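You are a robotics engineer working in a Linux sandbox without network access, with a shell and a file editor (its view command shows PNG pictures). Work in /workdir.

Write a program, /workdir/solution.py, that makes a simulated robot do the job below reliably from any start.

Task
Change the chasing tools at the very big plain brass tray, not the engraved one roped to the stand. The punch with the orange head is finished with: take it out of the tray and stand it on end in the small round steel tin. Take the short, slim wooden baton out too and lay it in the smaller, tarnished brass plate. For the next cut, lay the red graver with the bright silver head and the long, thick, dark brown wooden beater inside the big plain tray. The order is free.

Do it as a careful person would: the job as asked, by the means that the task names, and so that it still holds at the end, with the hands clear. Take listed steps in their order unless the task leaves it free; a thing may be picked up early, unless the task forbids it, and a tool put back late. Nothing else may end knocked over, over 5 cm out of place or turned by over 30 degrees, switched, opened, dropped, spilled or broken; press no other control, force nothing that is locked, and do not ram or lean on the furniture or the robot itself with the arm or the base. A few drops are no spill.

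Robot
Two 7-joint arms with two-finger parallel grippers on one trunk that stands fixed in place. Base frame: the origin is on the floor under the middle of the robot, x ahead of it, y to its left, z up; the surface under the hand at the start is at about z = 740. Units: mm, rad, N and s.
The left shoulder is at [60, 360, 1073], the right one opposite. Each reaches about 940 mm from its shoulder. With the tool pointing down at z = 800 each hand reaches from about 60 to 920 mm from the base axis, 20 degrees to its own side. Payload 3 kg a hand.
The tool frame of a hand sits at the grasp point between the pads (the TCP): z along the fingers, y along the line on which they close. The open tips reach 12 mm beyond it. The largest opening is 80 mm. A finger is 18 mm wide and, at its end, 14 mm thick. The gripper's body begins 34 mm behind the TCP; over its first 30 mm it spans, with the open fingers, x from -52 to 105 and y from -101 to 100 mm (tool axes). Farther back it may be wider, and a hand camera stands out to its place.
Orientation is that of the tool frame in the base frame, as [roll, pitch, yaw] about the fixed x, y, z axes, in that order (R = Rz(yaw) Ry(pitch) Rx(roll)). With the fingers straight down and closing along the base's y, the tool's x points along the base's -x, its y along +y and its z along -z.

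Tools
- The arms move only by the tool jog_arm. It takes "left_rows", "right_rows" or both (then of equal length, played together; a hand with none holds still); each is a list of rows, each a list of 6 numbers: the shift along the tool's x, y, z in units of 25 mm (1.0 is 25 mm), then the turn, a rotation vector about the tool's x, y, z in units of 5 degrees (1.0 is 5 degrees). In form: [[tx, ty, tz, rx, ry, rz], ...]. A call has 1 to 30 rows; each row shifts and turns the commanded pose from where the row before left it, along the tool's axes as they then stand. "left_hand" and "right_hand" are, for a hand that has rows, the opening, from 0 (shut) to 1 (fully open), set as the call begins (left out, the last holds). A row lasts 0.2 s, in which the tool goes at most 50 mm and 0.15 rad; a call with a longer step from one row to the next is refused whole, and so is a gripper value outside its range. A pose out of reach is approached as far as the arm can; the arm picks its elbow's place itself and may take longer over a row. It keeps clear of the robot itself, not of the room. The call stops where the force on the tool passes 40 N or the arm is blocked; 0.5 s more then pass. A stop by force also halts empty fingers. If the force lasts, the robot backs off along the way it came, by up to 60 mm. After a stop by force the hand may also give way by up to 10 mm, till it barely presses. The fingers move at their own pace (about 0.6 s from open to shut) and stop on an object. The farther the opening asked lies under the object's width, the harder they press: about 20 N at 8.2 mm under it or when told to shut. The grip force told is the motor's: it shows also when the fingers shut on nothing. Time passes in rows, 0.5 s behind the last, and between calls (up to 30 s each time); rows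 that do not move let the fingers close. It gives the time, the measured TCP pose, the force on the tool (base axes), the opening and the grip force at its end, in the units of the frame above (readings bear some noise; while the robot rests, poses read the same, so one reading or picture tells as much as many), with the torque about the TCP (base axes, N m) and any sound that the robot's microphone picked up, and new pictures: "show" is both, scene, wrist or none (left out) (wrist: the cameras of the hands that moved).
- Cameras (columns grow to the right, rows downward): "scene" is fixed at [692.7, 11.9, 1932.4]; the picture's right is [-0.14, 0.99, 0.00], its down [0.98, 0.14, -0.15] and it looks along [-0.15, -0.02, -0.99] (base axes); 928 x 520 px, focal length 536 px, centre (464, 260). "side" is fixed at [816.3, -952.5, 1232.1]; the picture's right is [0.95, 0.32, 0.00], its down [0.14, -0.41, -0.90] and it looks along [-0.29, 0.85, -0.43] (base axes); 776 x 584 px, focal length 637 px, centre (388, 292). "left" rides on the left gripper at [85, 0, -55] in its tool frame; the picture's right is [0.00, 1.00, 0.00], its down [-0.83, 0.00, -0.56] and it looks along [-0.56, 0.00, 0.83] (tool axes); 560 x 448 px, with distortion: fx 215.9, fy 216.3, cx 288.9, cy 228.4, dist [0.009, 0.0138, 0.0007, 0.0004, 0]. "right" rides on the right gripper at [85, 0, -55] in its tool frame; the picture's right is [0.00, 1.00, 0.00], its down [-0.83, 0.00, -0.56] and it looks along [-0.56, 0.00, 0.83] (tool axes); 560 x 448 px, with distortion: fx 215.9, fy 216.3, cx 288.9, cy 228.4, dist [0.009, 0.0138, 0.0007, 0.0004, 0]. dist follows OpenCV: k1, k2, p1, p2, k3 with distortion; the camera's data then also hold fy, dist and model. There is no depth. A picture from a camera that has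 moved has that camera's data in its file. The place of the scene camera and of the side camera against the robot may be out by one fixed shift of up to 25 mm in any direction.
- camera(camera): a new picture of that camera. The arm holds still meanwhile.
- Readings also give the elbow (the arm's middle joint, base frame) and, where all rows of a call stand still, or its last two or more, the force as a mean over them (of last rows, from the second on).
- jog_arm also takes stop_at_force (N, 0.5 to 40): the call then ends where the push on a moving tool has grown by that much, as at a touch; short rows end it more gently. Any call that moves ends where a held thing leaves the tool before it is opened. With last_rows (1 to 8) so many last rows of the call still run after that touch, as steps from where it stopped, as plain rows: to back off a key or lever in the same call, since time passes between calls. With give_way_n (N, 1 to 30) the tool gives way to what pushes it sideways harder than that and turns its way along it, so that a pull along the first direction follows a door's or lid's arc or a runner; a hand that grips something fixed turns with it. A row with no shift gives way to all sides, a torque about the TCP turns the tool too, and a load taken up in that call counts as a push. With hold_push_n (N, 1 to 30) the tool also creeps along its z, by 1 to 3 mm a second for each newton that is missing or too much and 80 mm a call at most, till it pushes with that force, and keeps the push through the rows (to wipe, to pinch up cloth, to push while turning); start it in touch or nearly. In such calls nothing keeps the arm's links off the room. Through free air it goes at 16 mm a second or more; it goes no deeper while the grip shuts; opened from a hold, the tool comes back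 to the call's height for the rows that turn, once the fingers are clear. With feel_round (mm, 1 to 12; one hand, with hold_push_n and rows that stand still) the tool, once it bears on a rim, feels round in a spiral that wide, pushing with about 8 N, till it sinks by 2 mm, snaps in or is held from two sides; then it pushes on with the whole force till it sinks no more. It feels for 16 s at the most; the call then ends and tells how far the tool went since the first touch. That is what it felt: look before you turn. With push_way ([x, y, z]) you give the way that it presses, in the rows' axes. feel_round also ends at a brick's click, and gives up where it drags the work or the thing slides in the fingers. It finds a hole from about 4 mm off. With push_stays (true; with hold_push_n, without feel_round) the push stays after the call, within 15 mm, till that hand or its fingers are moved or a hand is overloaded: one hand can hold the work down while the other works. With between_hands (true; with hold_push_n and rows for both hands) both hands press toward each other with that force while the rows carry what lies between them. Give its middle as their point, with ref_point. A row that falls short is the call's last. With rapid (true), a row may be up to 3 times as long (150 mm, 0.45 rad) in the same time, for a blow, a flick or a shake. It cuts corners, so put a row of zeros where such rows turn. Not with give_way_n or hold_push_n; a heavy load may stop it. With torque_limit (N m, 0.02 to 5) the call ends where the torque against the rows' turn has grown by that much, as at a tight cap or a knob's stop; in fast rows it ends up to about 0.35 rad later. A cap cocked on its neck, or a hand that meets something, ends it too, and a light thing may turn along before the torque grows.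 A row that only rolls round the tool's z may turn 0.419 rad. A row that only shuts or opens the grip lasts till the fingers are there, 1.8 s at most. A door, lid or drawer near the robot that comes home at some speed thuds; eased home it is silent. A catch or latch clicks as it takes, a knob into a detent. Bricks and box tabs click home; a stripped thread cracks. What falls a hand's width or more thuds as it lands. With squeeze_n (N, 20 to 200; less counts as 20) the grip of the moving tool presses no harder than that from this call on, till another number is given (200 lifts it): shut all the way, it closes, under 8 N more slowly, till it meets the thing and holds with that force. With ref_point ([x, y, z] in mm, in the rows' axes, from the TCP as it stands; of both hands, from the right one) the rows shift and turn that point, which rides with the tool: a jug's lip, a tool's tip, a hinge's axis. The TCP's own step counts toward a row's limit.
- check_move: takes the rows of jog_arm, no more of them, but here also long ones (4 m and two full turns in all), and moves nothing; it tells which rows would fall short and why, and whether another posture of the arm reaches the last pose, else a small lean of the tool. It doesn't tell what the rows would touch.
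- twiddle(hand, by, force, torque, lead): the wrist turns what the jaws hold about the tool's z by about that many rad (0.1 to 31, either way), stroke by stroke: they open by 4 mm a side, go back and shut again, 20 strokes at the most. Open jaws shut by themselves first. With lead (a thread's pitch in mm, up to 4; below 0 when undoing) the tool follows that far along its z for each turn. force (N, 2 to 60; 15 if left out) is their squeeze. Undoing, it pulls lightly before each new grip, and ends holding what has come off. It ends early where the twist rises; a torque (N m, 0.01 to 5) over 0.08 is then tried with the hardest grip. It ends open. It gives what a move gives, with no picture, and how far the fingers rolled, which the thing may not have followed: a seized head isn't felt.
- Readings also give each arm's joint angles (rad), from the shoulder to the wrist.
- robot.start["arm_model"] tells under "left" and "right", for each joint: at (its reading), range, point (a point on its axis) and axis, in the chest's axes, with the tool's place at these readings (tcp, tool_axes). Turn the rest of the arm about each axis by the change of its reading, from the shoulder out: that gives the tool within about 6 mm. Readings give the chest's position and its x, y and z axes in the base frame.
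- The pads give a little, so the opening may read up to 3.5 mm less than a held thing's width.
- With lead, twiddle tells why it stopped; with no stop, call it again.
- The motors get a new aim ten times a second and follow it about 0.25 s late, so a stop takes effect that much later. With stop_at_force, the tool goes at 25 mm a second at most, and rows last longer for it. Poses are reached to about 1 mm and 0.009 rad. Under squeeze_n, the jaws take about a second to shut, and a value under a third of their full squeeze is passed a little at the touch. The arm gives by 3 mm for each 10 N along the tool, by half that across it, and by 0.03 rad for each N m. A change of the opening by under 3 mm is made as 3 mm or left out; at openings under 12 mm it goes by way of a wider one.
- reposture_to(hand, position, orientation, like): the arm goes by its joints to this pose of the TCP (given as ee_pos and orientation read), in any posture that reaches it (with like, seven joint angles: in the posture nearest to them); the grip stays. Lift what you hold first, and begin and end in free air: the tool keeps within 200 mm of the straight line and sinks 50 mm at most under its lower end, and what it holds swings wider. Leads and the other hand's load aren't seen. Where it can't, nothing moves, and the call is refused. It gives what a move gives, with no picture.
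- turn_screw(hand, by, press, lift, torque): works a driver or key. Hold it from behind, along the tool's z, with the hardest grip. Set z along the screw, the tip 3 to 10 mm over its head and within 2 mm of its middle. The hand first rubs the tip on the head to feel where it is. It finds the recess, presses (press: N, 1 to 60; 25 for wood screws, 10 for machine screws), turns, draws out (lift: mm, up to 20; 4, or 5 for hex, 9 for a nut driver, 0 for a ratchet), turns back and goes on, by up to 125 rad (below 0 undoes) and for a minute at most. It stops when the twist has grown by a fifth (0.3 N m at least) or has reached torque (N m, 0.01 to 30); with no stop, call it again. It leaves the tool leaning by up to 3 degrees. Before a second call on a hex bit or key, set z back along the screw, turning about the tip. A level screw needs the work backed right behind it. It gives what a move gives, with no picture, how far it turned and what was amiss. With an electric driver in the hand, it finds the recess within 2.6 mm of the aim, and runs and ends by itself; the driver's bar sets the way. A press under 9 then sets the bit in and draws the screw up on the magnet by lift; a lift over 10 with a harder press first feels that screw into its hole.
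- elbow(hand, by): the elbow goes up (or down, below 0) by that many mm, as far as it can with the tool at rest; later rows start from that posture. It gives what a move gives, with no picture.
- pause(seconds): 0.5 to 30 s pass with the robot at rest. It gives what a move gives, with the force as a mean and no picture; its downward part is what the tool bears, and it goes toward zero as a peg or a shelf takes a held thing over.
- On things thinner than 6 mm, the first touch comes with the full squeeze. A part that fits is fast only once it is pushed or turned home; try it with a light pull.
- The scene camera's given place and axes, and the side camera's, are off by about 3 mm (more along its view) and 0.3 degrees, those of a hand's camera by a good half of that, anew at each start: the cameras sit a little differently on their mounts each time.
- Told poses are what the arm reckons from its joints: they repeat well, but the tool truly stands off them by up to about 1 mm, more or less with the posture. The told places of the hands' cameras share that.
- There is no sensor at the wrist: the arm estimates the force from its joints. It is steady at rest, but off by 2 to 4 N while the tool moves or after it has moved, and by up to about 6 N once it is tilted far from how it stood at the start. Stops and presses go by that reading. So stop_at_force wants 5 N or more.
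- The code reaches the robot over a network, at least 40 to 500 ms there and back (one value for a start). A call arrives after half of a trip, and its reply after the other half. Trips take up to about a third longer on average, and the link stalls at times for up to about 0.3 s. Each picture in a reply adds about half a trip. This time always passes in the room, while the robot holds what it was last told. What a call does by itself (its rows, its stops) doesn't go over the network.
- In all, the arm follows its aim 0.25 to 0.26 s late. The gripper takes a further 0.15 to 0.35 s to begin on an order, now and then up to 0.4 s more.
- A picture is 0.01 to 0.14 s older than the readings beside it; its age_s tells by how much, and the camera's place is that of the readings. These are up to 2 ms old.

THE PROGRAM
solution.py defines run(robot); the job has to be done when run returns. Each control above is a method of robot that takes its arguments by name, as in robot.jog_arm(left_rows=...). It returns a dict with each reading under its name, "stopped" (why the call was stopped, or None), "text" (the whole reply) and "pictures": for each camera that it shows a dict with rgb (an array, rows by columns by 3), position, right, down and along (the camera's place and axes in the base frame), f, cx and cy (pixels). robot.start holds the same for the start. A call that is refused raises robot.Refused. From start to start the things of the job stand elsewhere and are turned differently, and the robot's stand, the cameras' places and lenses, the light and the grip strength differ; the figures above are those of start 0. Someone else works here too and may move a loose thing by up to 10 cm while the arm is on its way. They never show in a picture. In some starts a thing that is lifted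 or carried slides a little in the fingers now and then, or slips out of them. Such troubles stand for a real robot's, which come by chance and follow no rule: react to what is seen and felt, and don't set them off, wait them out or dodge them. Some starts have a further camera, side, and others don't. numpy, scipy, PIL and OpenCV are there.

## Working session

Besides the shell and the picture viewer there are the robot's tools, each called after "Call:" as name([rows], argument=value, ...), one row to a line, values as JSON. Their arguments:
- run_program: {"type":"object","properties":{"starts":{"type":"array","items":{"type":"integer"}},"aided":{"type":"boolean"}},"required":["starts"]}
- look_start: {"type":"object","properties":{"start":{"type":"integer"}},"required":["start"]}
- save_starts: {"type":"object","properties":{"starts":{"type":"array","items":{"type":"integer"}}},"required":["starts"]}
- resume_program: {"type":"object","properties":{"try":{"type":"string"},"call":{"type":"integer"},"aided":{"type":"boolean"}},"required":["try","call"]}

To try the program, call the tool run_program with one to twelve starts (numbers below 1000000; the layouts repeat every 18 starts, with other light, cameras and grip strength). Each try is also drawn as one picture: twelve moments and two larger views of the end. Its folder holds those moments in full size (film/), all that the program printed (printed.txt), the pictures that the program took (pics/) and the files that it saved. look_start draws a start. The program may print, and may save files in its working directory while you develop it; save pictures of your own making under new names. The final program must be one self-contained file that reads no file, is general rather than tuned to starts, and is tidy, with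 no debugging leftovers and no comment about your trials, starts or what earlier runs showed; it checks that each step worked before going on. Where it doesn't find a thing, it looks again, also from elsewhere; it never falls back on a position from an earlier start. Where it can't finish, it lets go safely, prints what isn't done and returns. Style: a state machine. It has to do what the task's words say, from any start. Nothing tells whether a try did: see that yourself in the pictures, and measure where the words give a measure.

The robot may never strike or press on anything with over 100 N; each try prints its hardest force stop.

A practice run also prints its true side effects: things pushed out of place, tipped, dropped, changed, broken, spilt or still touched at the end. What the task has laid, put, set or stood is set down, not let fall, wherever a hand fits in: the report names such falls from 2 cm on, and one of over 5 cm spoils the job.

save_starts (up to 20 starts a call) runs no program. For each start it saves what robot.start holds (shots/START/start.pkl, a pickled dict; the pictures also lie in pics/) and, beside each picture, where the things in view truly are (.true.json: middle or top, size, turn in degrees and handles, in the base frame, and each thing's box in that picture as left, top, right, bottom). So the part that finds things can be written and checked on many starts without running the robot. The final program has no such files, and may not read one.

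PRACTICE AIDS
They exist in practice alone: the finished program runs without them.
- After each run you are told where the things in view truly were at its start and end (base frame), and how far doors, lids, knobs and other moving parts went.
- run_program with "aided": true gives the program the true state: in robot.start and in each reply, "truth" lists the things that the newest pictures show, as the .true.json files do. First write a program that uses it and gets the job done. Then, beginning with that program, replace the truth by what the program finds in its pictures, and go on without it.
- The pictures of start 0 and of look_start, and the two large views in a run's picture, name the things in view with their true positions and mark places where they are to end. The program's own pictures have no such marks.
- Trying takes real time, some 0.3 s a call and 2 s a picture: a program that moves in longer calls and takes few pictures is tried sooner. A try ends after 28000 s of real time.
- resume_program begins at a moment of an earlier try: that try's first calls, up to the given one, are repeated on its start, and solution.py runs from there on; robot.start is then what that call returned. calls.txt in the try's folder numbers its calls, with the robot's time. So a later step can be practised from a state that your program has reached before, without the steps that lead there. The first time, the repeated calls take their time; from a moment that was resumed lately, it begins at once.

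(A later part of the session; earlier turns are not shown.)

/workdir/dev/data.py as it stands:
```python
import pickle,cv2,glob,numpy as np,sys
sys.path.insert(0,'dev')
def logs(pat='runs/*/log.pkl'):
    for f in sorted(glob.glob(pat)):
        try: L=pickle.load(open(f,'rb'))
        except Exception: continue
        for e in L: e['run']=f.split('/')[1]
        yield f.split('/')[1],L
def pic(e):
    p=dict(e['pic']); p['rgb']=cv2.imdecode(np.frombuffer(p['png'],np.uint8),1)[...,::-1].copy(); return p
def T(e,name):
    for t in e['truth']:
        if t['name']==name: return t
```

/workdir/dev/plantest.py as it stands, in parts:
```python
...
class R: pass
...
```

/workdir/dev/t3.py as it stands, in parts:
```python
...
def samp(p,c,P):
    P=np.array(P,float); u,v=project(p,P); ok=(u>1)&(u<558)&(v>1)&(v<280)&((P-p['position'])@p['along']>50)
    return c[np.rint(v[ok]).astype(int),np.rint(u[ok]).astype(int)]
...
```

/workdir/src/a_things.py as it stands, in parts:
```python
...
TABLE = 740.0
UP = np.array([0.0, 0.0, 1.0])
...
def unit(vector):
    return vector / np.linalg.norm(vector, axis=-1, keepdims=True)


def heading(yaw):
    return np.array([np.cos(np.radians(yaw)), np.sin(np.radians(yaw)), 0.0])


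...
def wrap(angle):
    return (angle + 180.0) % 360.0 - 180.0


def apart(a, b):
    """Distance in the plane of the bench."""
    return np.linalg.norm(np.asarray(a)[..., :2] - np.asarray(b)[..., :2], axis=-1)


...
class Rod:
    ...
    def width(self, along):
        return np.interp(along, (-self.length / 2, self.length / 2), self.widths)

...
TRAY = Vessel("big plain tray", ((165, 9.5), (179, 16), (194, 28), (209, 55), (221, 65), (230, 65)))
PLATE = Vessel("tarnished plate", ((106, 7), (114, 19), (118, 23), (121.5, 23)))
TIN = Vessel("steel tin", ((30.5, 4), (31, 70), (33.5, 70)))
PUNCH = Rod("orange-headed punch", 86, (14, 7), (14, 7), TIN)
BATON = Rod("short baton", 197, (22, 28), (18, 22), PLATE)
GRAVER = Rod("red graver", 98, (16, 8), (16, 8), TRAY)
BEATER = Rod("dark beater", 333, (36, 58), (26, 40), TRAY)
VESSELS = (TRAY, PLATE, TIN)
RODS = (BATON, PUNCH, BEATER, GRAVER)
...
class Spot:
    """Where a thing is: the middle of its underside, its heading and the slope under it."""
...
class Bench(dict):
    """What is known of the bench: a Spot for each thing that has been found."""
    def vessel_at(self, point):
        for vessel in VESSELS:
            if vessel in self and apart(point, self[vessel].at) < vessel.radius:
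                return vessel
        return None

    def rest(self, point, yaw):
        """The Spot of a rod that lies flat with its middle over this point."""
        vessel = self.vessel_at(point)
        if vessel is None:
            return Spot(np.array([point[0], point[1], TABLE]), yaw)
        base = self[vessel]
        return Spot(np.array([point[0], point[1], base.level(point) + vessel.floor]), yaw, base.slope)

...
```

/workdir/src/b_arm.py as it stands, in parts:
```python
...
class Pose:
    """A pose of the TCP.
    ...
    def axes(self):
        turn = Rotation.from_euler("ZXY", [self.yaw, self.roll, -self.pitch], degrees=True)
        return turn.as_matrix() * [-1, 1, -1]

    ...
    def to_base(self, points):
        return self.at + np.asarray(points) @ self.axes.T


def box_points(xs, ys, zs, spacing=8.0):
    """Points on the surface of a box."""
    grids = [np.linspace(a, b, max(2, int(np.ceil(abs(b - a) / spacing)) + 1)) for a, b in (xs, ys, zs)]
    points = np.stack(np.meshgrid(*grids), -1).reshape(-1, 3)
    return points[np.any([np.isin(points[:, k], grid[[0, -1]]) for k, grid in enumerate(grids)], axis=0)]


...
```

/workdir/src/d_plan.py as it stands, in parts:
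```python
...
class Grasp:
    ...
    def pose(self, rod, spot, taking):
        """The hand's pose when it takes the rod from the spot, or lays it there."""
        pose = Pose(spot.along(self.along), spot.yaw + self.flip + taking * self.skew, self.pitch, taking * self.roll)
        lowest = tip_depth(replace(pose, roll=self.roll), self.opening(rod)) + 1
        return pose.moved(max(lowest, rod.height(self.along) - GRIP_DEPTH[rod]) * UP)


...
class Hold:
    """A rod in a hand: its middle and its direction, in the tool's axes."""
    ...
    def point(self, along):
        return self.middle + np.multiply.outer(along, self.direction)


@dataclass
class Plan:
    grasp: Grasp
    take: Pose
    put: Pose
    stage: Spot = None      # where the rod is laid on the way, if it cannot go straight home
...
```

View /workdir/v/m.png

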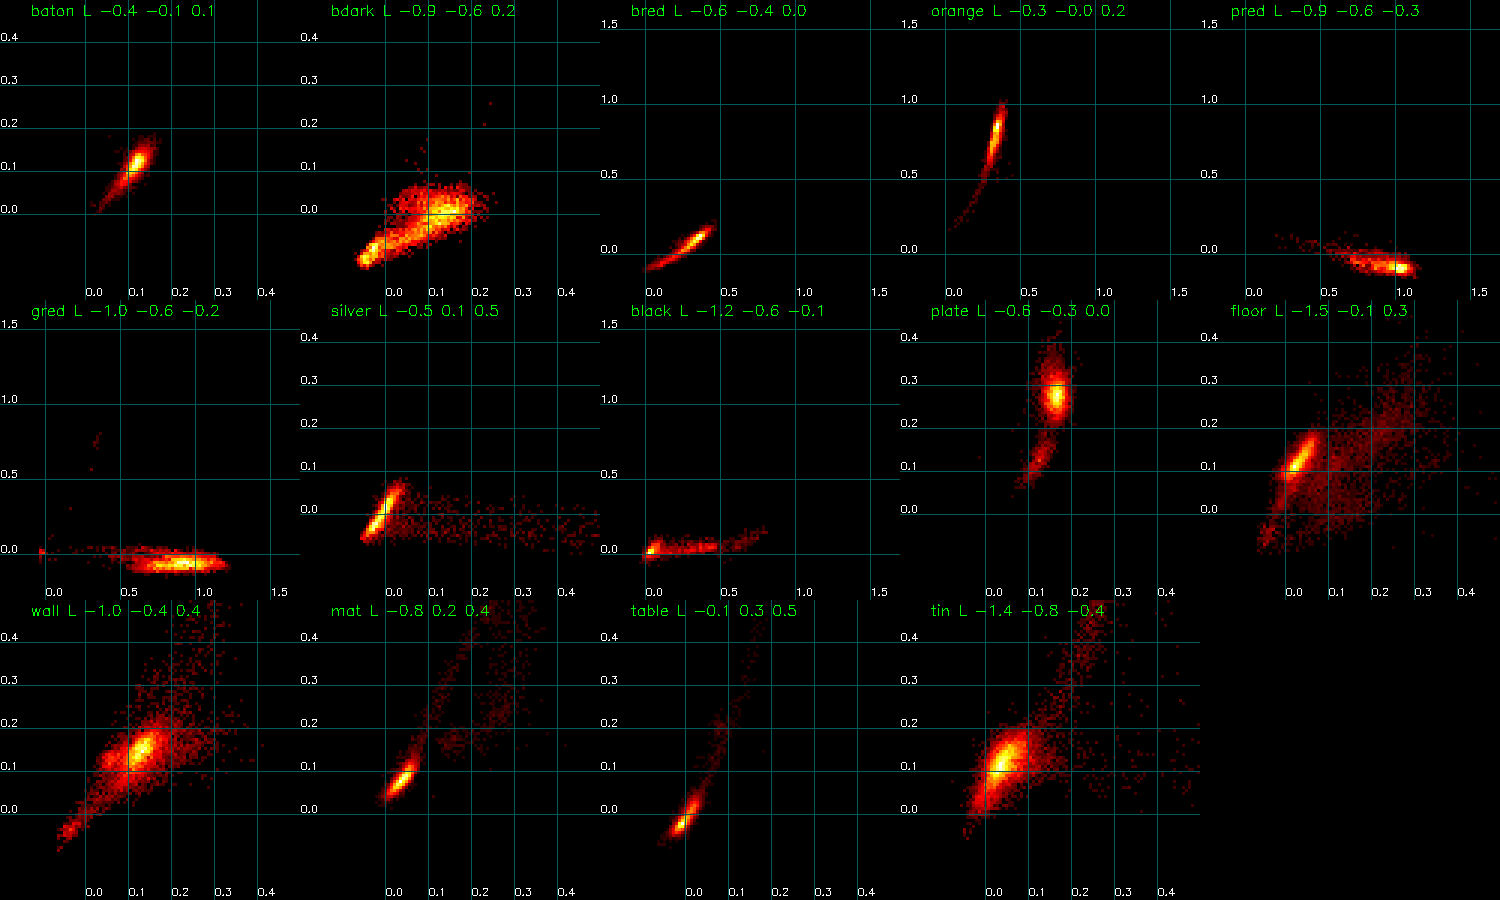

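```bash
cd /workdir; cat > src/c_vision.py <<'E'

# -------------------------------------------------------------------- seeing

@dataclass(frozen=True)
class Tint:
    """A surface colour: it lies between two points (log red/green, log green/blue)."""
    pale: tuple
    deep: tuple
    spread: float
    lightness: tuple = (-9.0, 9.0)      # log, against the picture's median

    def likeness(self, colour):
        offset, way = colour[..., :2] - np.float32(self.pale), np.float32(self.deep) - np.float32(self.pale)
        offset -= np.clip(offset @ way / (way @ way), 0, 1)[..., None] * way
        shade = colour[..., 2] - np.clip(colour[..., 2], *self.lightness)
        return np.exp(-0.5 * (np.sum(offset ** 2, -1) / self.spread ** 2 + (shade / 0.2) ** 2))


ORANGE = Tint((0.27, 0.5), (0.39, 1.05), 0.07)
RED = Tint((0.65, -0.02), (1.25, -0.09), 0.11)
SILVER = Tint((-0.05, -0.06), (0.03, 0.06), 0.04, (-0.4, 9))
WOOD = Tint((0.06, 0.05), (0.15, 0.16), 0.02, (-0.55, 0.3))
DARK_WOOD = Tint((-0.04, -0.11), (0.18, 0.02), 0.035)
RUST = Tint((0.12, -0.03), (0.45, 0.2), 0.04)
BRASS = Tint((0.16, 0.22), (0.17, 0.36), 0.035)
SHADED_STEEL = Tint((0.0, 0.03), (0.08, 0.18), 0.05, (-9, -0.45))


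@dataclass
class Pattern:
    """What a thing looks like, as points in its own frame: along, across, up."""
    patches: list           # (tint, points, weight): where a colour is, or is not
    outline: np.ndarray     # points on its edges
    tangents: np.ndarray    # the way that the edge runs at each
    girth: np.ndarray       # half the height of the thing at each, toward its side
    cell: float             # of the coarse search
    least: float            # the score that tells that it is there


def rod_pattern(profile, bands, least):
    """profile lists (along, width, height); bands lists (tint, from, to, weight)."""
    stations, widths, heights = np.array(profile, float).T
    length, margin = np.ptp(stations), 0.3 * widths.max() + 2

    def points(along, across, beyond, up):
        along, across = (grid.ravel() for grid in np.meshgrid(along, across))
        across = across * np.interp(along, stations, widths) / 2 + np.sign(across) * beyond
        return np.c_[along, across, up * np.interp(along, stations, heights)]

    patches = []
    for tint, first, last, weight in bands:
        inside = points(np.linspace(first + 1, last - 1, 14), (-0.6, 0, 0.6), 0, 0.8)
        past = points(np.array([first - margin, last + margin]), (-0.6, -0.2, 0.2, 0.6), 0, 0.5)
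        beside = points(np.linspace(first, last, 12), (-1, 1), margin, 0.5)
        patches += [(tint, inside, weight)] + [(tint, np.vstack([past, beside]), -weight)] * (tint is not SILVER)
    sides = points(np.linspace(stations[0] + length / 40, stations[-1] - length / 40, 20), (-1, 1), 0, 0.5)
    blunt = [end for end, width in zip(stations[[0, -1]], widths[[0, -1]]) if width > 5]
    ends = points(np.array(blunt), np.linspace(-0.6, 0.6, 7), 0, 0.6)
    tangents = np.repeat([(1.0, 0, 0), (0, 1.0, 0)], (len(sides), len(ends)), axis=0)
    girth = np.r_[np.sign(sides[:, 1]) * sides[:, 2], np.zeros(len(ends))]
    return Pattern(patches, np.vstack([sides, ends]), tangents, girth, length / 55, least)


def circle(radius, height, count):
    angles = np.linspace(0, 2 * np.pi, count, endpoint=False)
    return np.c_[radius * np.cos(angles), radius * np.sin(angles), np.full(count, float(height))]


def vessel_pattern(rings, patches, cell, least):
    """rings lists (radius, height) of its edges; patches lists (tint, radii, height, weight)."""
    outline = np.vstack([circle(radius, height, 72) for radius, height in rings])
    patches = [(tint, np.vstack([circle(radius, height, 20) for radius in radii]), weight)
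               for tint, radii, height, weight in patches]
    return Pattern(patches, outline, unit(np.cross(UP, outline)), np.zeros(len(outline)), cell, least)


PATTERNS = {
    TRAY: vessel_pattern(((230, 63), (220, 65)), (), 4.0, 0.0),
    PLATE: vessel_pattern(((121.5, 22),), ((BRASS, (35, 65, 90), 7, 0.5), (BRASS, (138,), 0, -0.5)), 3.5, 0.0),
    TIN: vessel_pattern(((33.5, 70), (31, 70)), ((SHADED_STEEL, (12, 24), 70, 0.4),), 2.0, 0.0),
    PUNCH: rod_pattern(((-43, 14, 14), (0, 10.5, 12), (20, 7.5, 11), (32, 3, 10)),
                       ((ORANGE, -43, 0, 0.6), (RED, 0, 28, 0.4)), 0.0),
    GRAVER: rod_pattern(((-49, 15, 15), (-24, 14, 14), (28, 9, 11), (39, 2, 9)),
                        ((SILVER, -49, -24, 0.3), (RED, -24, 34, 0.8)), 0.0),
    BATON: rod_pattern(((-98, 21, 18), (0, 26, 20), (98, 28, 22)), ((WOOD, -98, 98, 1.0),), 0.0),
    BEATER: rod_pattern(((-166, 34, 26), (-60, 37, 30), (0, 44, 33), (60, 52, 36), (166, 60, 40)),
                        ((DARK_WOOD, -140, 50, 0.65), (RUST, 75, 166, 0.35)), 0.0),
}
WORK_AREA = np.array([[200.0, -680.0], [1080.0, 760.0]])
EDGE_SCALE = 0.1        # the change of colour per pixel that counts as half an edge


def log_colours(rgb):
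    return np.log(cv2.GaussianBlur(rgb.astype(np.float32), (0, 0), 0.7) + 4)


def colour_cast(picture):
    """The cast of a hand's camera, from the white body of the hand at the foot of its picture."""
    white = np.median(log_colours(picture["rgb"])[-23:-3, 200:-200], axis=(0, 1))
    return white - white[1]


def edge_tensor(colour):
    """The structure tensor (xx, xy, yy) of a colour picture."""
    scaled = colour * np.float32([2, 2, 1])
    dx, dy = (cv2.Sobel(scaled, cv2.CV_32F, *order, scale=0.125) for order in ((1, 0), (0, 1)))
    return np.dstack([np.sum(a * b, -1) for a, b in ((dx, dx), (dx, dy), (dy, dy))])


class View:
    """A picture of a hand's camera, with the fingers and their load masked."""

    def __init__(self, picture, cast, pose, opening, hold=None):
        self.position = np.array(picture["position"], float)
        self.axes = np.array([picture["right"], picture["down"], picture["along"]], float).T
        self.focal = np.array([picture["f"], picture.get("fy", picture["f"])])
        self.centre = np.array([picture["cx"], picture["cy"]])
        self.distortion = picture.get("dist", np.zeros(5))
        red, green, blue = np.moveaxis(log_colours(picture["rgb"]) - cast, -1, 0)
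        self.colour = np.dstack([red - green, green - blue, green - np.median(green[:len(green) * 5 // 8])])
        self.edges = edge_tensor(self.colour)
        self.clear = np.zeros(green.shape, np.float32)
        self.clear[3:len(green) * 7 // 8, 3:-3] = 1
        finger = np.vstack([box_points((-11, 11), (-2, 17), (-10, 14)), box_points((-14, 14), (4, 36), (-36, -26))])
        finger[:, 1] += opening / 2
        for shape in (finger, finger * [1, -1, 1], *([hold.bulk()] if hold else [])):
            points = pose.to_base(shape)
            pixels = self.project(points[(points - self.position) @ self.axes[:, 2] > 15])
            cv2.fillConvexPoly(self.clear, cv2.convexHull(np.clip(pixels, -2000, 2000).astype(np.int32)), 0)

    def project(self, points):
        local = (points - self.position) @ self.axes
        x, y = np.moveaxis(np.clip(local[..., :2] / np.maximum(local[..., 2:], 1e-3), -3, 3), -1, 0)
        k1, k2, p1, p2, k3 = self.distortion
        r2 = x * x + y * y
        gain = 1 + r2 * (k1 + r2 * (k2 + r2 * k3))
        bent = (x * gain + 2 * p1 * x * y + p2 * (r2 + 2 * x * x), y * gain + p1 * (r2 + 2 * y * y) + 2 * p2 * x * y)
        return (np.stack(bent, -1) * self.focal + self.centre).astype(np.float32)

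    def sample(self, picture, points):
        """The picture's values at a 2-d array of points, and how well each point is seen, from 0 to 1."""
        pixels = self.project(points)
        steepness = np.maximum(unit(self.position - points)[..., 2], 0)
        seen = cv2.remap(self.clear, pixels, None, cv2.INTER_NEAREST) * steepness ** 3
        return cv2.remap(picture, pixels, None, cv2.INTER_LINEAR), seen.astype(np.float32)


def placed(points, trials, directions=False):
    """A thing's points in the base frame, for each trial (x, y, z, yaw, slope in x, slope in y)."""
    x, y, z, yaw, slope_x, slope_y = trials.T[..., None]
    cos, sin = np.cos(np.radians(yaw)), np.sin(np.radians(yaw))
    dx, dy = cos * points[:, 0] - sin * points[:, 1], sin * points[:, 0] + cos * points[:, 1]
    turned = np.stack([dx, dy, points[:, 2] + slope_x * dx + slope_y * dy], -1)
    return turned if directions else turned + trials[:, None, :3]


def outline_match(pattern, view, trials):
    """How plainly an edge runs along the outline at each of its points, and how well these are seen."""
    points, tangents = placed(pattern.outline, trials), placed(pattern.tangents, trials, True)
    across, ray = np.cross(UP, tangents), points - view.position
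    half_width = np.abs(pattern.outline[:, 1])
    widening = np.hypot(half_width, pattern.girth * np.sum(ray * across, -1) / ray[..., 2]) - half_width
    points = points + (np.sign(pattern.girth) * widening)[..., None] * across
    tensor, seen = view.sample(view.edges, points)
    u, v = np.moveaxis(unit(view.project(points + tangents) - view.project(points) + 1e-6), -1, 0)
    xx, xy, yy = np.moveaxis(tensor, -1, 0)
    crosswise, lengthwise = (np.sqrt(np.maximum(change, 0)) for change in (
        xx * v * v - 2 * xy * u * v + yy * u * u, xx * u * u + 2 * xy * u * v + yy * v * v))
    return (crosswise - lengthwise) / (crosswise + lengthwise + EDGE_SCALE), seen


def match(pattern, views, trials):
    """The score of each trial placing, and the share of its outline that some view shows."""
    def mean(samples):
        values, seen = (np.concatenate(parts, axis=1) for parts in zip(*samples))
        return np.sum(values * seen, 1) / (np.sum(seen, 1) + 0.01 * seen.shape[1] / len(views))

    outlines = [outline_match(pattern, view, trials) for view in views]
    score = mean(outlines)
    for tint, points, weight in pattern.patches:
        samples = (view.sample(view.colour, placed(points, trials)) for view in views)
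        score += weight * mean((tint.likeness(colour), seen) for colour, seen in samples)
    return score, np.mean(np.max([seen for _, seen in outlines], axis=0) > 0.05, axis=1)


def refine(pattern, views, start, spread, rounds=9):
    """Climb from a rough placing to the best one near it; returns it with its score and its share in view."""
    random, middle, spread = np.random.default_rng(0), np.array(start, float), np.array(spread, float)
    for _ in range(rounds):
        trials = middle + spread * random.standard_normal((120, len(middle)))
        best = trials[np.argsort(match(pattern, views, trials)[0])[-12:]]
        middle, spread = best.mean(0), 0.4 * spread + 0.6 * best.std(0)
    return middle, *np.ravel(match(pattern, views, middle[None]))


def search(pattern, views, area, level, yaws, count):
    """The likeliest rough placings (x, y, yaw) in an area, from the views laid flat at the thing's height."""
    cell, reach = pattern.cell, np.abs(pattern.outline[:, :2]).max() + 20
    xs, ys = (np.arange(low - reach, high + reach, cell) for low, high in area.T)
    grid = np.stack([*np.meshgrid(xs, ys), np.full((len(ys), len(xs)), level + pattern.outline[:, 2].mean())], -1)
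    tints = list(dict.fromkeys(tint for tint, _, _ in pattern.patches))
    layers, weights = 0, 0.02
    for view in views:
        colour, seen = view.sample(view.colour, grid)
        xx, xy, yy = np.moveaxis(cv2.GaussianBlur(edge_tensor(colour), (0, 0), 0.7), -1, 0)
        strength = xx + yy + EDGE_SCALE ** 2 / 2
        maps = [(yy - xx) / strength, -2 * xy / strength, *(tint.likeness(colour) for tint in tints)]
        layers, weights = layers + np.array(maps) * seen, weights + seen
    layers = layers / weights
    half = int(reach / cell) + 3
    scores = []
    for yaw in yaws:
        trial = np.array([[0, 0, 0, yaw, 0, 0]], float)
        twice = 2 * np.arctan2(*placed(pattern.tangents, trial, True)[0].T[1::-1])
        probes = [(0, pattern.outline, np.cos(twice)), (1, pattern.outline, np.sin(twice))]
        probes += [(2 + tints.index(tint), points, weight) for tint, points, weight in pattern.patches]
        kernels = np.zeros((len(layers), 2 * half + 1, 2 * half + 1), np.float32)
        for layer, points, weight in probes:
            columns, rows = np.rint(placed(points, trial)[0, :, :2] / cell).astype(int).T + half
            np.add.at(kernels[layer], (rows, columns), weight / len(points))
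        scores.append(sum(cv2.filter2D(layer, -1, kernel, borderType=cv2.BORDER_CONSTANT)
                          for layer, kernel in zip(layers, kernels)))
    best, turn = np.max(scores, axis=0), np.argmax(scores, axis=0)
    inside = np.all((grid[..., :2] >= area[0]) & (grid[..., :2] <= area[1]), axis=-1)
    rows, columns = np.nonzero(inside & (best == ndimage.maximum_filter(best, 9)))
    return [(xs[columns[k]], ys[rows[k]], yaws[turn[rows[k], columns[k]]])
            for k in np.argsort(-best[rows, columns])[:count]]


def stands_in_tin(views, tin):
    """Whether the punch's orange head shows in the mouth of the tin."""
    mouth = tin.at + np.stack([circle(radius, TIN.height, 90) for radius in range(6, 31, 2)])
    shares = []
    for view in views:
        colour, seen = view.sample(view.colour, mouth)
        shares.append(np.mean(ORANGE.likeness(colour) * (seen > 0)))
    return max(shares) > 0.012


def sightings(thing, views, bench, near):
    """The placings that fit the views best, each as (score, share in view, Spot)."""
    pattern, is_rod = PATTERNS[thing], isinstance(thing, Rod)
    area = WORK_AREA if near is None else np.clip(near.at[:2] + [[-140], [140]], *WORK_AREA)
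    yaws = np.arange(0, 360, 7.5) if is_rod else [0.0]
    found = []
    for x, y, yaw in search(pattern, views, area, TABLE + 5 * is_rod, yaws, 3):
        start = bench.rest((x, y), yaw) if is_rod else Spot(np.array([x, y, TABLE]), 0, (near or Spot(UP)).slope)
        rise = 2.0 if is_rod and bench.vessel_at(start.at) is None else 0.0
        tilt = 0.02 if thing is TRAY and len(views) > 2 else 0.0
        spread = (pattern.cell, pattern.cell, rise, 3 * is_rod, tilt, tilt)
        for turn in (0, 180)[:1 + is_rod]:
            best, score, share = refine(pattern, views, (*start.at, yaw + turn, *start.slope), spread)
            found.append((score, share, Spot(best[:3], wrap(best[3]), best[4:])))
    return sorted(found, key=lambda sighting: -sighting[0])


def locate(thing, views, bench, near=None):
    """The Spot where the views show the thing, on the whole bench or near a former Spot; else None."""
    if thing is PUNCH and TIN in bench and stands_in_tin(views, bench[TIN]):
        return Spot(bench[TIN].at, on_end=True)
    return next((spot for score, share, spot in sightings(thing, views, bench, near)
                 if score > PATTERNS[thing].least and share > 0.4), None)
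E
python3 - <<'E'
s=open('/workdir/src/d_plan.py').read()
s=s.replace('''        return self.middle + np.multiply.outer(along, self.direction)
''','''        return self.middle + np.multiply.outer(along, self.direction)

    def bulk(self):
        """Points round the rod, with room for its sag."""
        along = np.linspace(-0.53, 0.53, 40) * self.rod.length
        radii = self.rod.width(along)[:, None] / 2 + 4
        return np.vstack([self.point(along) + radii * way for way in np.vstack([np.eye(3), -np.eye(3)])])
''')
open('/workdir/src/d_plan.py','w').write(s)
E
cat > dev/vis.py <<'E'
from data import *
import time
exec(''.join(open(f'src/{n}.py').read() for n in ('a_things','b_arm','c_vision','d_plan')))
np.set_printoptions(precision=2, suppress=True, linewidth=200)
cv2.setNumThreads(1)
NAMES={'orange-headed punch':PUNCH,'punch tin':TIN,'short wooden baton':BATON,'tarnished brass plate':PLATE,'red graver':GRAVER,'big blank tray':TRAY,'dark wooden beater':BEATER}
TN={v:k for k,v in NAMES.items()}; BYNAME={t.name:t for t in VESSELS+RODS}
CAST={}
def view(e):
    k=(e['run'],e['hand'])
    if k not in CAST: CAST[k]=colour_cast({'rgb':cv2.imread(f"runs/{e['run']}/pics/000_{e['hand']}.png")[...,::-1]})
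    h=e['hold'] and Hold(BYNAME[e['hold'][0]],None,*e['hold'][1:])
    return View(pic(e),CAST[k],Pose(*e['pose']),e['opening'],h)
def truth_bench(es):
    b=Bench()
    for e in es:
        for t in e['truth']:
            th=NAMES.get(t['name'])
            if th in VESSELS: b[th]=Spot(np.array([*t['centre'][:2],740.]),0,np.array([0.033,0]) if th is TRAY else np.zeros(2))
    return b
def err(th,spot,t):
    d=spot.at[:2]-t['centre'][:2]
    if th in VESSELS: return np.r_[d,0]
    y=t['yaw']+(90 if th in (PUNCH,GRAVER) else 0)
    return np.array([d@heading(y)[:2],d@heading(y+90)[:2],wrap(spot.yaw-y)])
def groups(L):
    """(views' entries, things to find, near?) as the job would ask"""
    i=0
    while i<len(L):
        e=L[i]
        if e['state']=='SURVEY':
            yield i,L[i:i+4],[t for t in VESSELS+RODS],False; i+=4; continue
        rod=BYNAME[e['rod']]
        yield i,[e],([rod.home] if e['state']=='CARRY' else [rod]),True
        i+=1
def draw(v,e,items):
    im=pic(e)['rgb'][...,::-1].copy(); im[v.clear==0]//=2
    im=cv2.resize(im,None,fx=2,fy=2,interpolation=cv2.INTER_CUBIC)
    for th,s,c in items:
        P=placed(PATTERNS[th].outline,np.array([[*s.at,s.yaw,*s.slope]]))[0]
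        for u in v.project(P): cv2.circle(im,tuple(int(x) for x in np.clip(u*2+1,-99,9999)),1,c,-1)
    return im
def evalrun(a):
    run,L,only=a; out=[]
    for i,es,things,near in groups(L):
        things=[t for t in things if not only or t.name.split()[-1] in only]
        if not things: continue
        vs=[view(e) for e in es]; b=truth_bench(L[:i+len(es)])
        for th in things:
            t=next((T(e,TN[th]) for e in es[::-1] if T(e,TN[th])),None)
            if t is None: continue
            if th is PUNCH and t['tilt']<60:
                out.append((th.name+' up',es[0]['state'],run,i,np.zeros(3),float(stands_in_tin(vs,b[TIN])),1,0,0,0,np.zeros(2))); continue
            t0=time.time(); n=None
            if near: n=b[th] if th in VESSELS else Spot(np.array([*t['centre'][:2],740.])+[20,-30,0])
            S=sightings(th,vs,b,n); sc,sh,sp=S[0]
            other=[s[0] for s in S if s[1]>0.4 and apart(s[2].at,t['centre'])>25]
            flip=[s[0] for s in S if apart(s[2].at,t['centre'])<25 and abs(wrap(s[2].yaw-sp.yaw))>90]
            out.append((th.name,es[0]['state'],run,i,err(th,sp,t),sc,sh,max(other,default=0),max(flip,default=0),time.time()-t0,np.r_[sp.slope*100] if th is TRAY else np.array([sp.at[2]-740,stands_in_tin(vs,b[TIN]) if th is PUNCH else 0])))
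    return out
if __name__=='__main__':
    from multiprocessing import Pool
    pat=sys.argv[1]; only=sys.argv[2:]
    with Pool(2) as p: R=sum(p.map(evalrun,[(r,L,only) for r,L in logs(f'runs/{pat}/log.pkl')],1),[])
    pickle.dump(R,open('v/R.pkl','wb'))
    for key in sorted({r[:2] for r in R}):
        rs=[r for r in R if r[:2]==key]; E=np.array([r[4] for r in rs]); ok=(np.abs(E[:,:2]).max(1)<12)&(np.abs(E[:,2])<15)
        g=[r for r,o in zip(rs,ok) if o] or rs; A=np.array([r[5:10] for r in g],float); Eg=np.array([r[4] for r in g]); X=np.array([r[10] for r in g])
        print(f"{key[0][-10:]:10s} {key[1][:5]} n{len(rs):3d} bad{(~ok).sum():2d} err {Eg.mean(0).round(1)} sd {Eg.std(0).round(1)} max {np.abs(Eg).max(0).round(1)} sc {A[:,0].min():.2f}/{np.median(A[:,0]):.2f} sh {A[:,1].min():.2f} oth {A[:,2].max():.2f} flipgap {(A[:,0]-A[:,3]).min():.2f} t {A[:,4].mean():.1f} x {X.mean(0).round(1)}{X.std(0).round(1)}")
        for r in [r for r,o in zip(rs,ok) if not o][:3]: print('       ',r[2],r[3],r[4].round(0),'sc %.2f sh %.2f'%r[5:7])
E
time python3 dev/vis.py '012*'
```

```text
plain tray CARRY n 12 bad 1 err [1.8 1.9 0. ] sd [3.6 3.7 0. ] max [8.4 7.6 0. ] sc 0.30/0.33 sh 0.19 oth 0.24 flipgap 0.30 t 0.3 x [3.3 0. ][0. 0.]
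        012_start14 18 [-3. 17.  0.] sc 0.42 sh 0.19
plain tray SURVE n 12 bad 0 err [3.  3.3 0. ] sd [1.9 1.4 0. ] max [5.9 6.2 0. ] sc 0.46/0.48 sh 0.97 oth 0.29 flipgap 0.46 t 1.2 x [ 1.8 -1. ][0.9 0.9]
ark beater APPRO n 12 bad 3 err [ 2.5 -1.9  0.4] sd [4.1 1.  0.4] max [9.4 4.2 0.9] sc 1.02/1.13 sh 0.72 oth 0.80 flipgap 0.26 t 1.8 x [1.7 0. ][2.4 0. ]
        012_start20 13 [16.  0.  1.] sc 1.13 sh 0.76
        012_start22 13 [16. -1.  1.] sc 1.11 sh 0.76
        012_start7 13 [14. -2.  1.] sc 1.06 sh 0.76
ark beater CONFI n  6 bad 0 err [5.1 1.  0.2] sd [3.3 1.4 0.3] max [9.8 3.2 0.7] sc 1.04/1.12 sh 1.00 oth 0.77 flipgap 0.33 t 1.8 x [9.7 0. ][0.1 0. ]
ark beater SURVE n 12 bad 0 err [-0.3 -0.2 -0.1] sd [3.9 2.6 0.6] max [11.1  4.4  1.3] sc 1.02/1.12 sh 1.00 oth 0.74 flipgap 0.26 t 4.6 x [7.1 0. ][3.7 0. ]
aded punch APPRO n 12 bad 0 err [ 1.9  0.2 -0.1] sd [1.1 1.5 0.3] max [3.6 2.7 0.6] sc 1.04/1.51 sh 1.00 oth 0.89 flipgap 0.68 t 3.7 x [7. 0.][0.1 0. ]
aded punch CONFI n  1 bad 0 err [-0.8  0.7  0.4] sd [0. 0. 0.] max [0.8 0.7 0.4] sc 1.36/1.36 sh 1.00 oth 0.95 flipgap 1.11 t 3.9 x [5.8 0. ][0. 0.]
aded punch SURVE n  7 bad 0 err [-0.9 -1.4 -0.3] sd [1.3 1.3 0.9] max [2.7 2.9 1.5] sc 1.15/1.34 sh 1.00 oth 0.81 flipgap 0.82 t 28.8 x [6.8 0. ][0.4 0. ]
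d punch up CONFI n  5 bad 0 err [0. 0. 0.] sd [0. 0. 0.] max [0. 0. 0.] sc 1.00/1.00 sh 1.00 oth 0.00 flipgap 1.00 t 0.0 x [0. 0.][0. 0.]
d punch up SURVE n  5 bad 0 err [0. 0. 0.] sd [0. 0. 0.] max [0. 0. 0.] sc 1.00/1.00 sh 1.00 oth 0.00 flipgap 1.00 t 0.0 x [0. 0.][0. 0.]
red graver APPRO n 12 bad 0 err [-1.2  0.4 -1. ] sd [0.7 1.1 0.3] max [2.7 2.  1.4] sc 1.46/1.53 sh 1.00 oth 0.63 flipgap 0.18 t 3.3 x [2.4 0. ][2.3 0. ]
red graver CONFI n  6 bad 0 err [-1.8  0.5 -2.6] sd [0.7 1.1 3.5] max [2.7 2.3 9.2] sc 1.46/1.51 sh 1.00 oth 0.86 flipgap 0.19 t 3.3 x [11.5  0. ][0.5 0. ]
red graver SURVE n 12 bad 0 err [-1.9  0.3 -1.5] sd [1.5 1.6 2.7] max [3.8 2.8 9.9] sc 1.05/1.32 sh 1.00 oth 0.85 flipgap 0.14 t 24.8 x [6. 0.][5.8 0. ]
hort baton APPRO n 12 bad 3 err [ 0.5  1.3 -0.3] sd [2.3 1.9 0.3] max [5.6 4.3 0.9] sc 1.07/1.13 sh 0.83 oth 1.05 flipgap 0.00 t 1.6 x [9.6 0. ][0.2 0. ]
        012_start10 4 [  3.  -4. 179.] sc 1.21 sh 1.00
        012_start14 4 [  5.   0. 179.] sc 1.24 sh 1.00
        012_start7 4 [  3.   0. 179.] sc 1.25 sh 1.00
hort baton CONFI n  6 bad 1 err [2.  1.7 0. ] sd [2.2 1.5 0.5] max [5.5 3.3 0.8] sc 1.34/1.34 sh 1.00 oth 0.44 flipgap 0.05 t 1.6 x [7. 0.][0. 0.]
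        012_start27 7 [   5.   -1. -180.] sc 1.40 sh 0.83
hort baton SURVE n 12 bad 1 err [-0.3  0.8 -0.2] sd [1.3 1.6 0.4] max [2.6 3.5 0.8] sc 1.11/1.22 sh 1.00 oth 0.75 flipgap 0.00 t 5.5 x [8.3 0. ][1.2 0. ]
        012_start27 20 [   2.   -2. -179.] sc 1.32 sh 1.00
steel tin  CARRY n  6 bad 0 err [ 0.5 -1.7  0. ] sd [1.8 2.6 0. ] max [3.  7.4 0. ] sc 0.70/0.87 sh 0.57 oth 0.52 flipgap 0.70 t 0.3 x [0. 0.][0. 0.]
steel tin  SURVE n 12 bad 0 err [-0.8 -0.6  0. ] sd [0.8 1.2 0. ] max [2.4 2.9 0. ] sc 0.69/0.83 sh 1.00 oth 0.54 flipgap 0.69 t 2.0 x [0. 0.][0. 0.]
shed plate CARRY n  6 bad 0 err [0.1 0.4 0. ] sd [1.6 1.8 0. ] max [3.4 3.2 0. ] sc 0.92/0.97 sh 0.57 oth 0.22 flipgap 0.92 t 0.2 x [0. 0.][0. 0.]
shed plate SURVE n 12 bad 0 err [-2.9 -1.8  0. ] sd [0.7 1.9 0. ] max [3.8 5.2 0. ] sc 0.97/1.02 sh 1.00 oth 0.41 flipgap 0.97 t 1.1 x [0. 0.][0. 0.]
real	7m23.979s
user	13m24.511s
sys	0m45.040s
```

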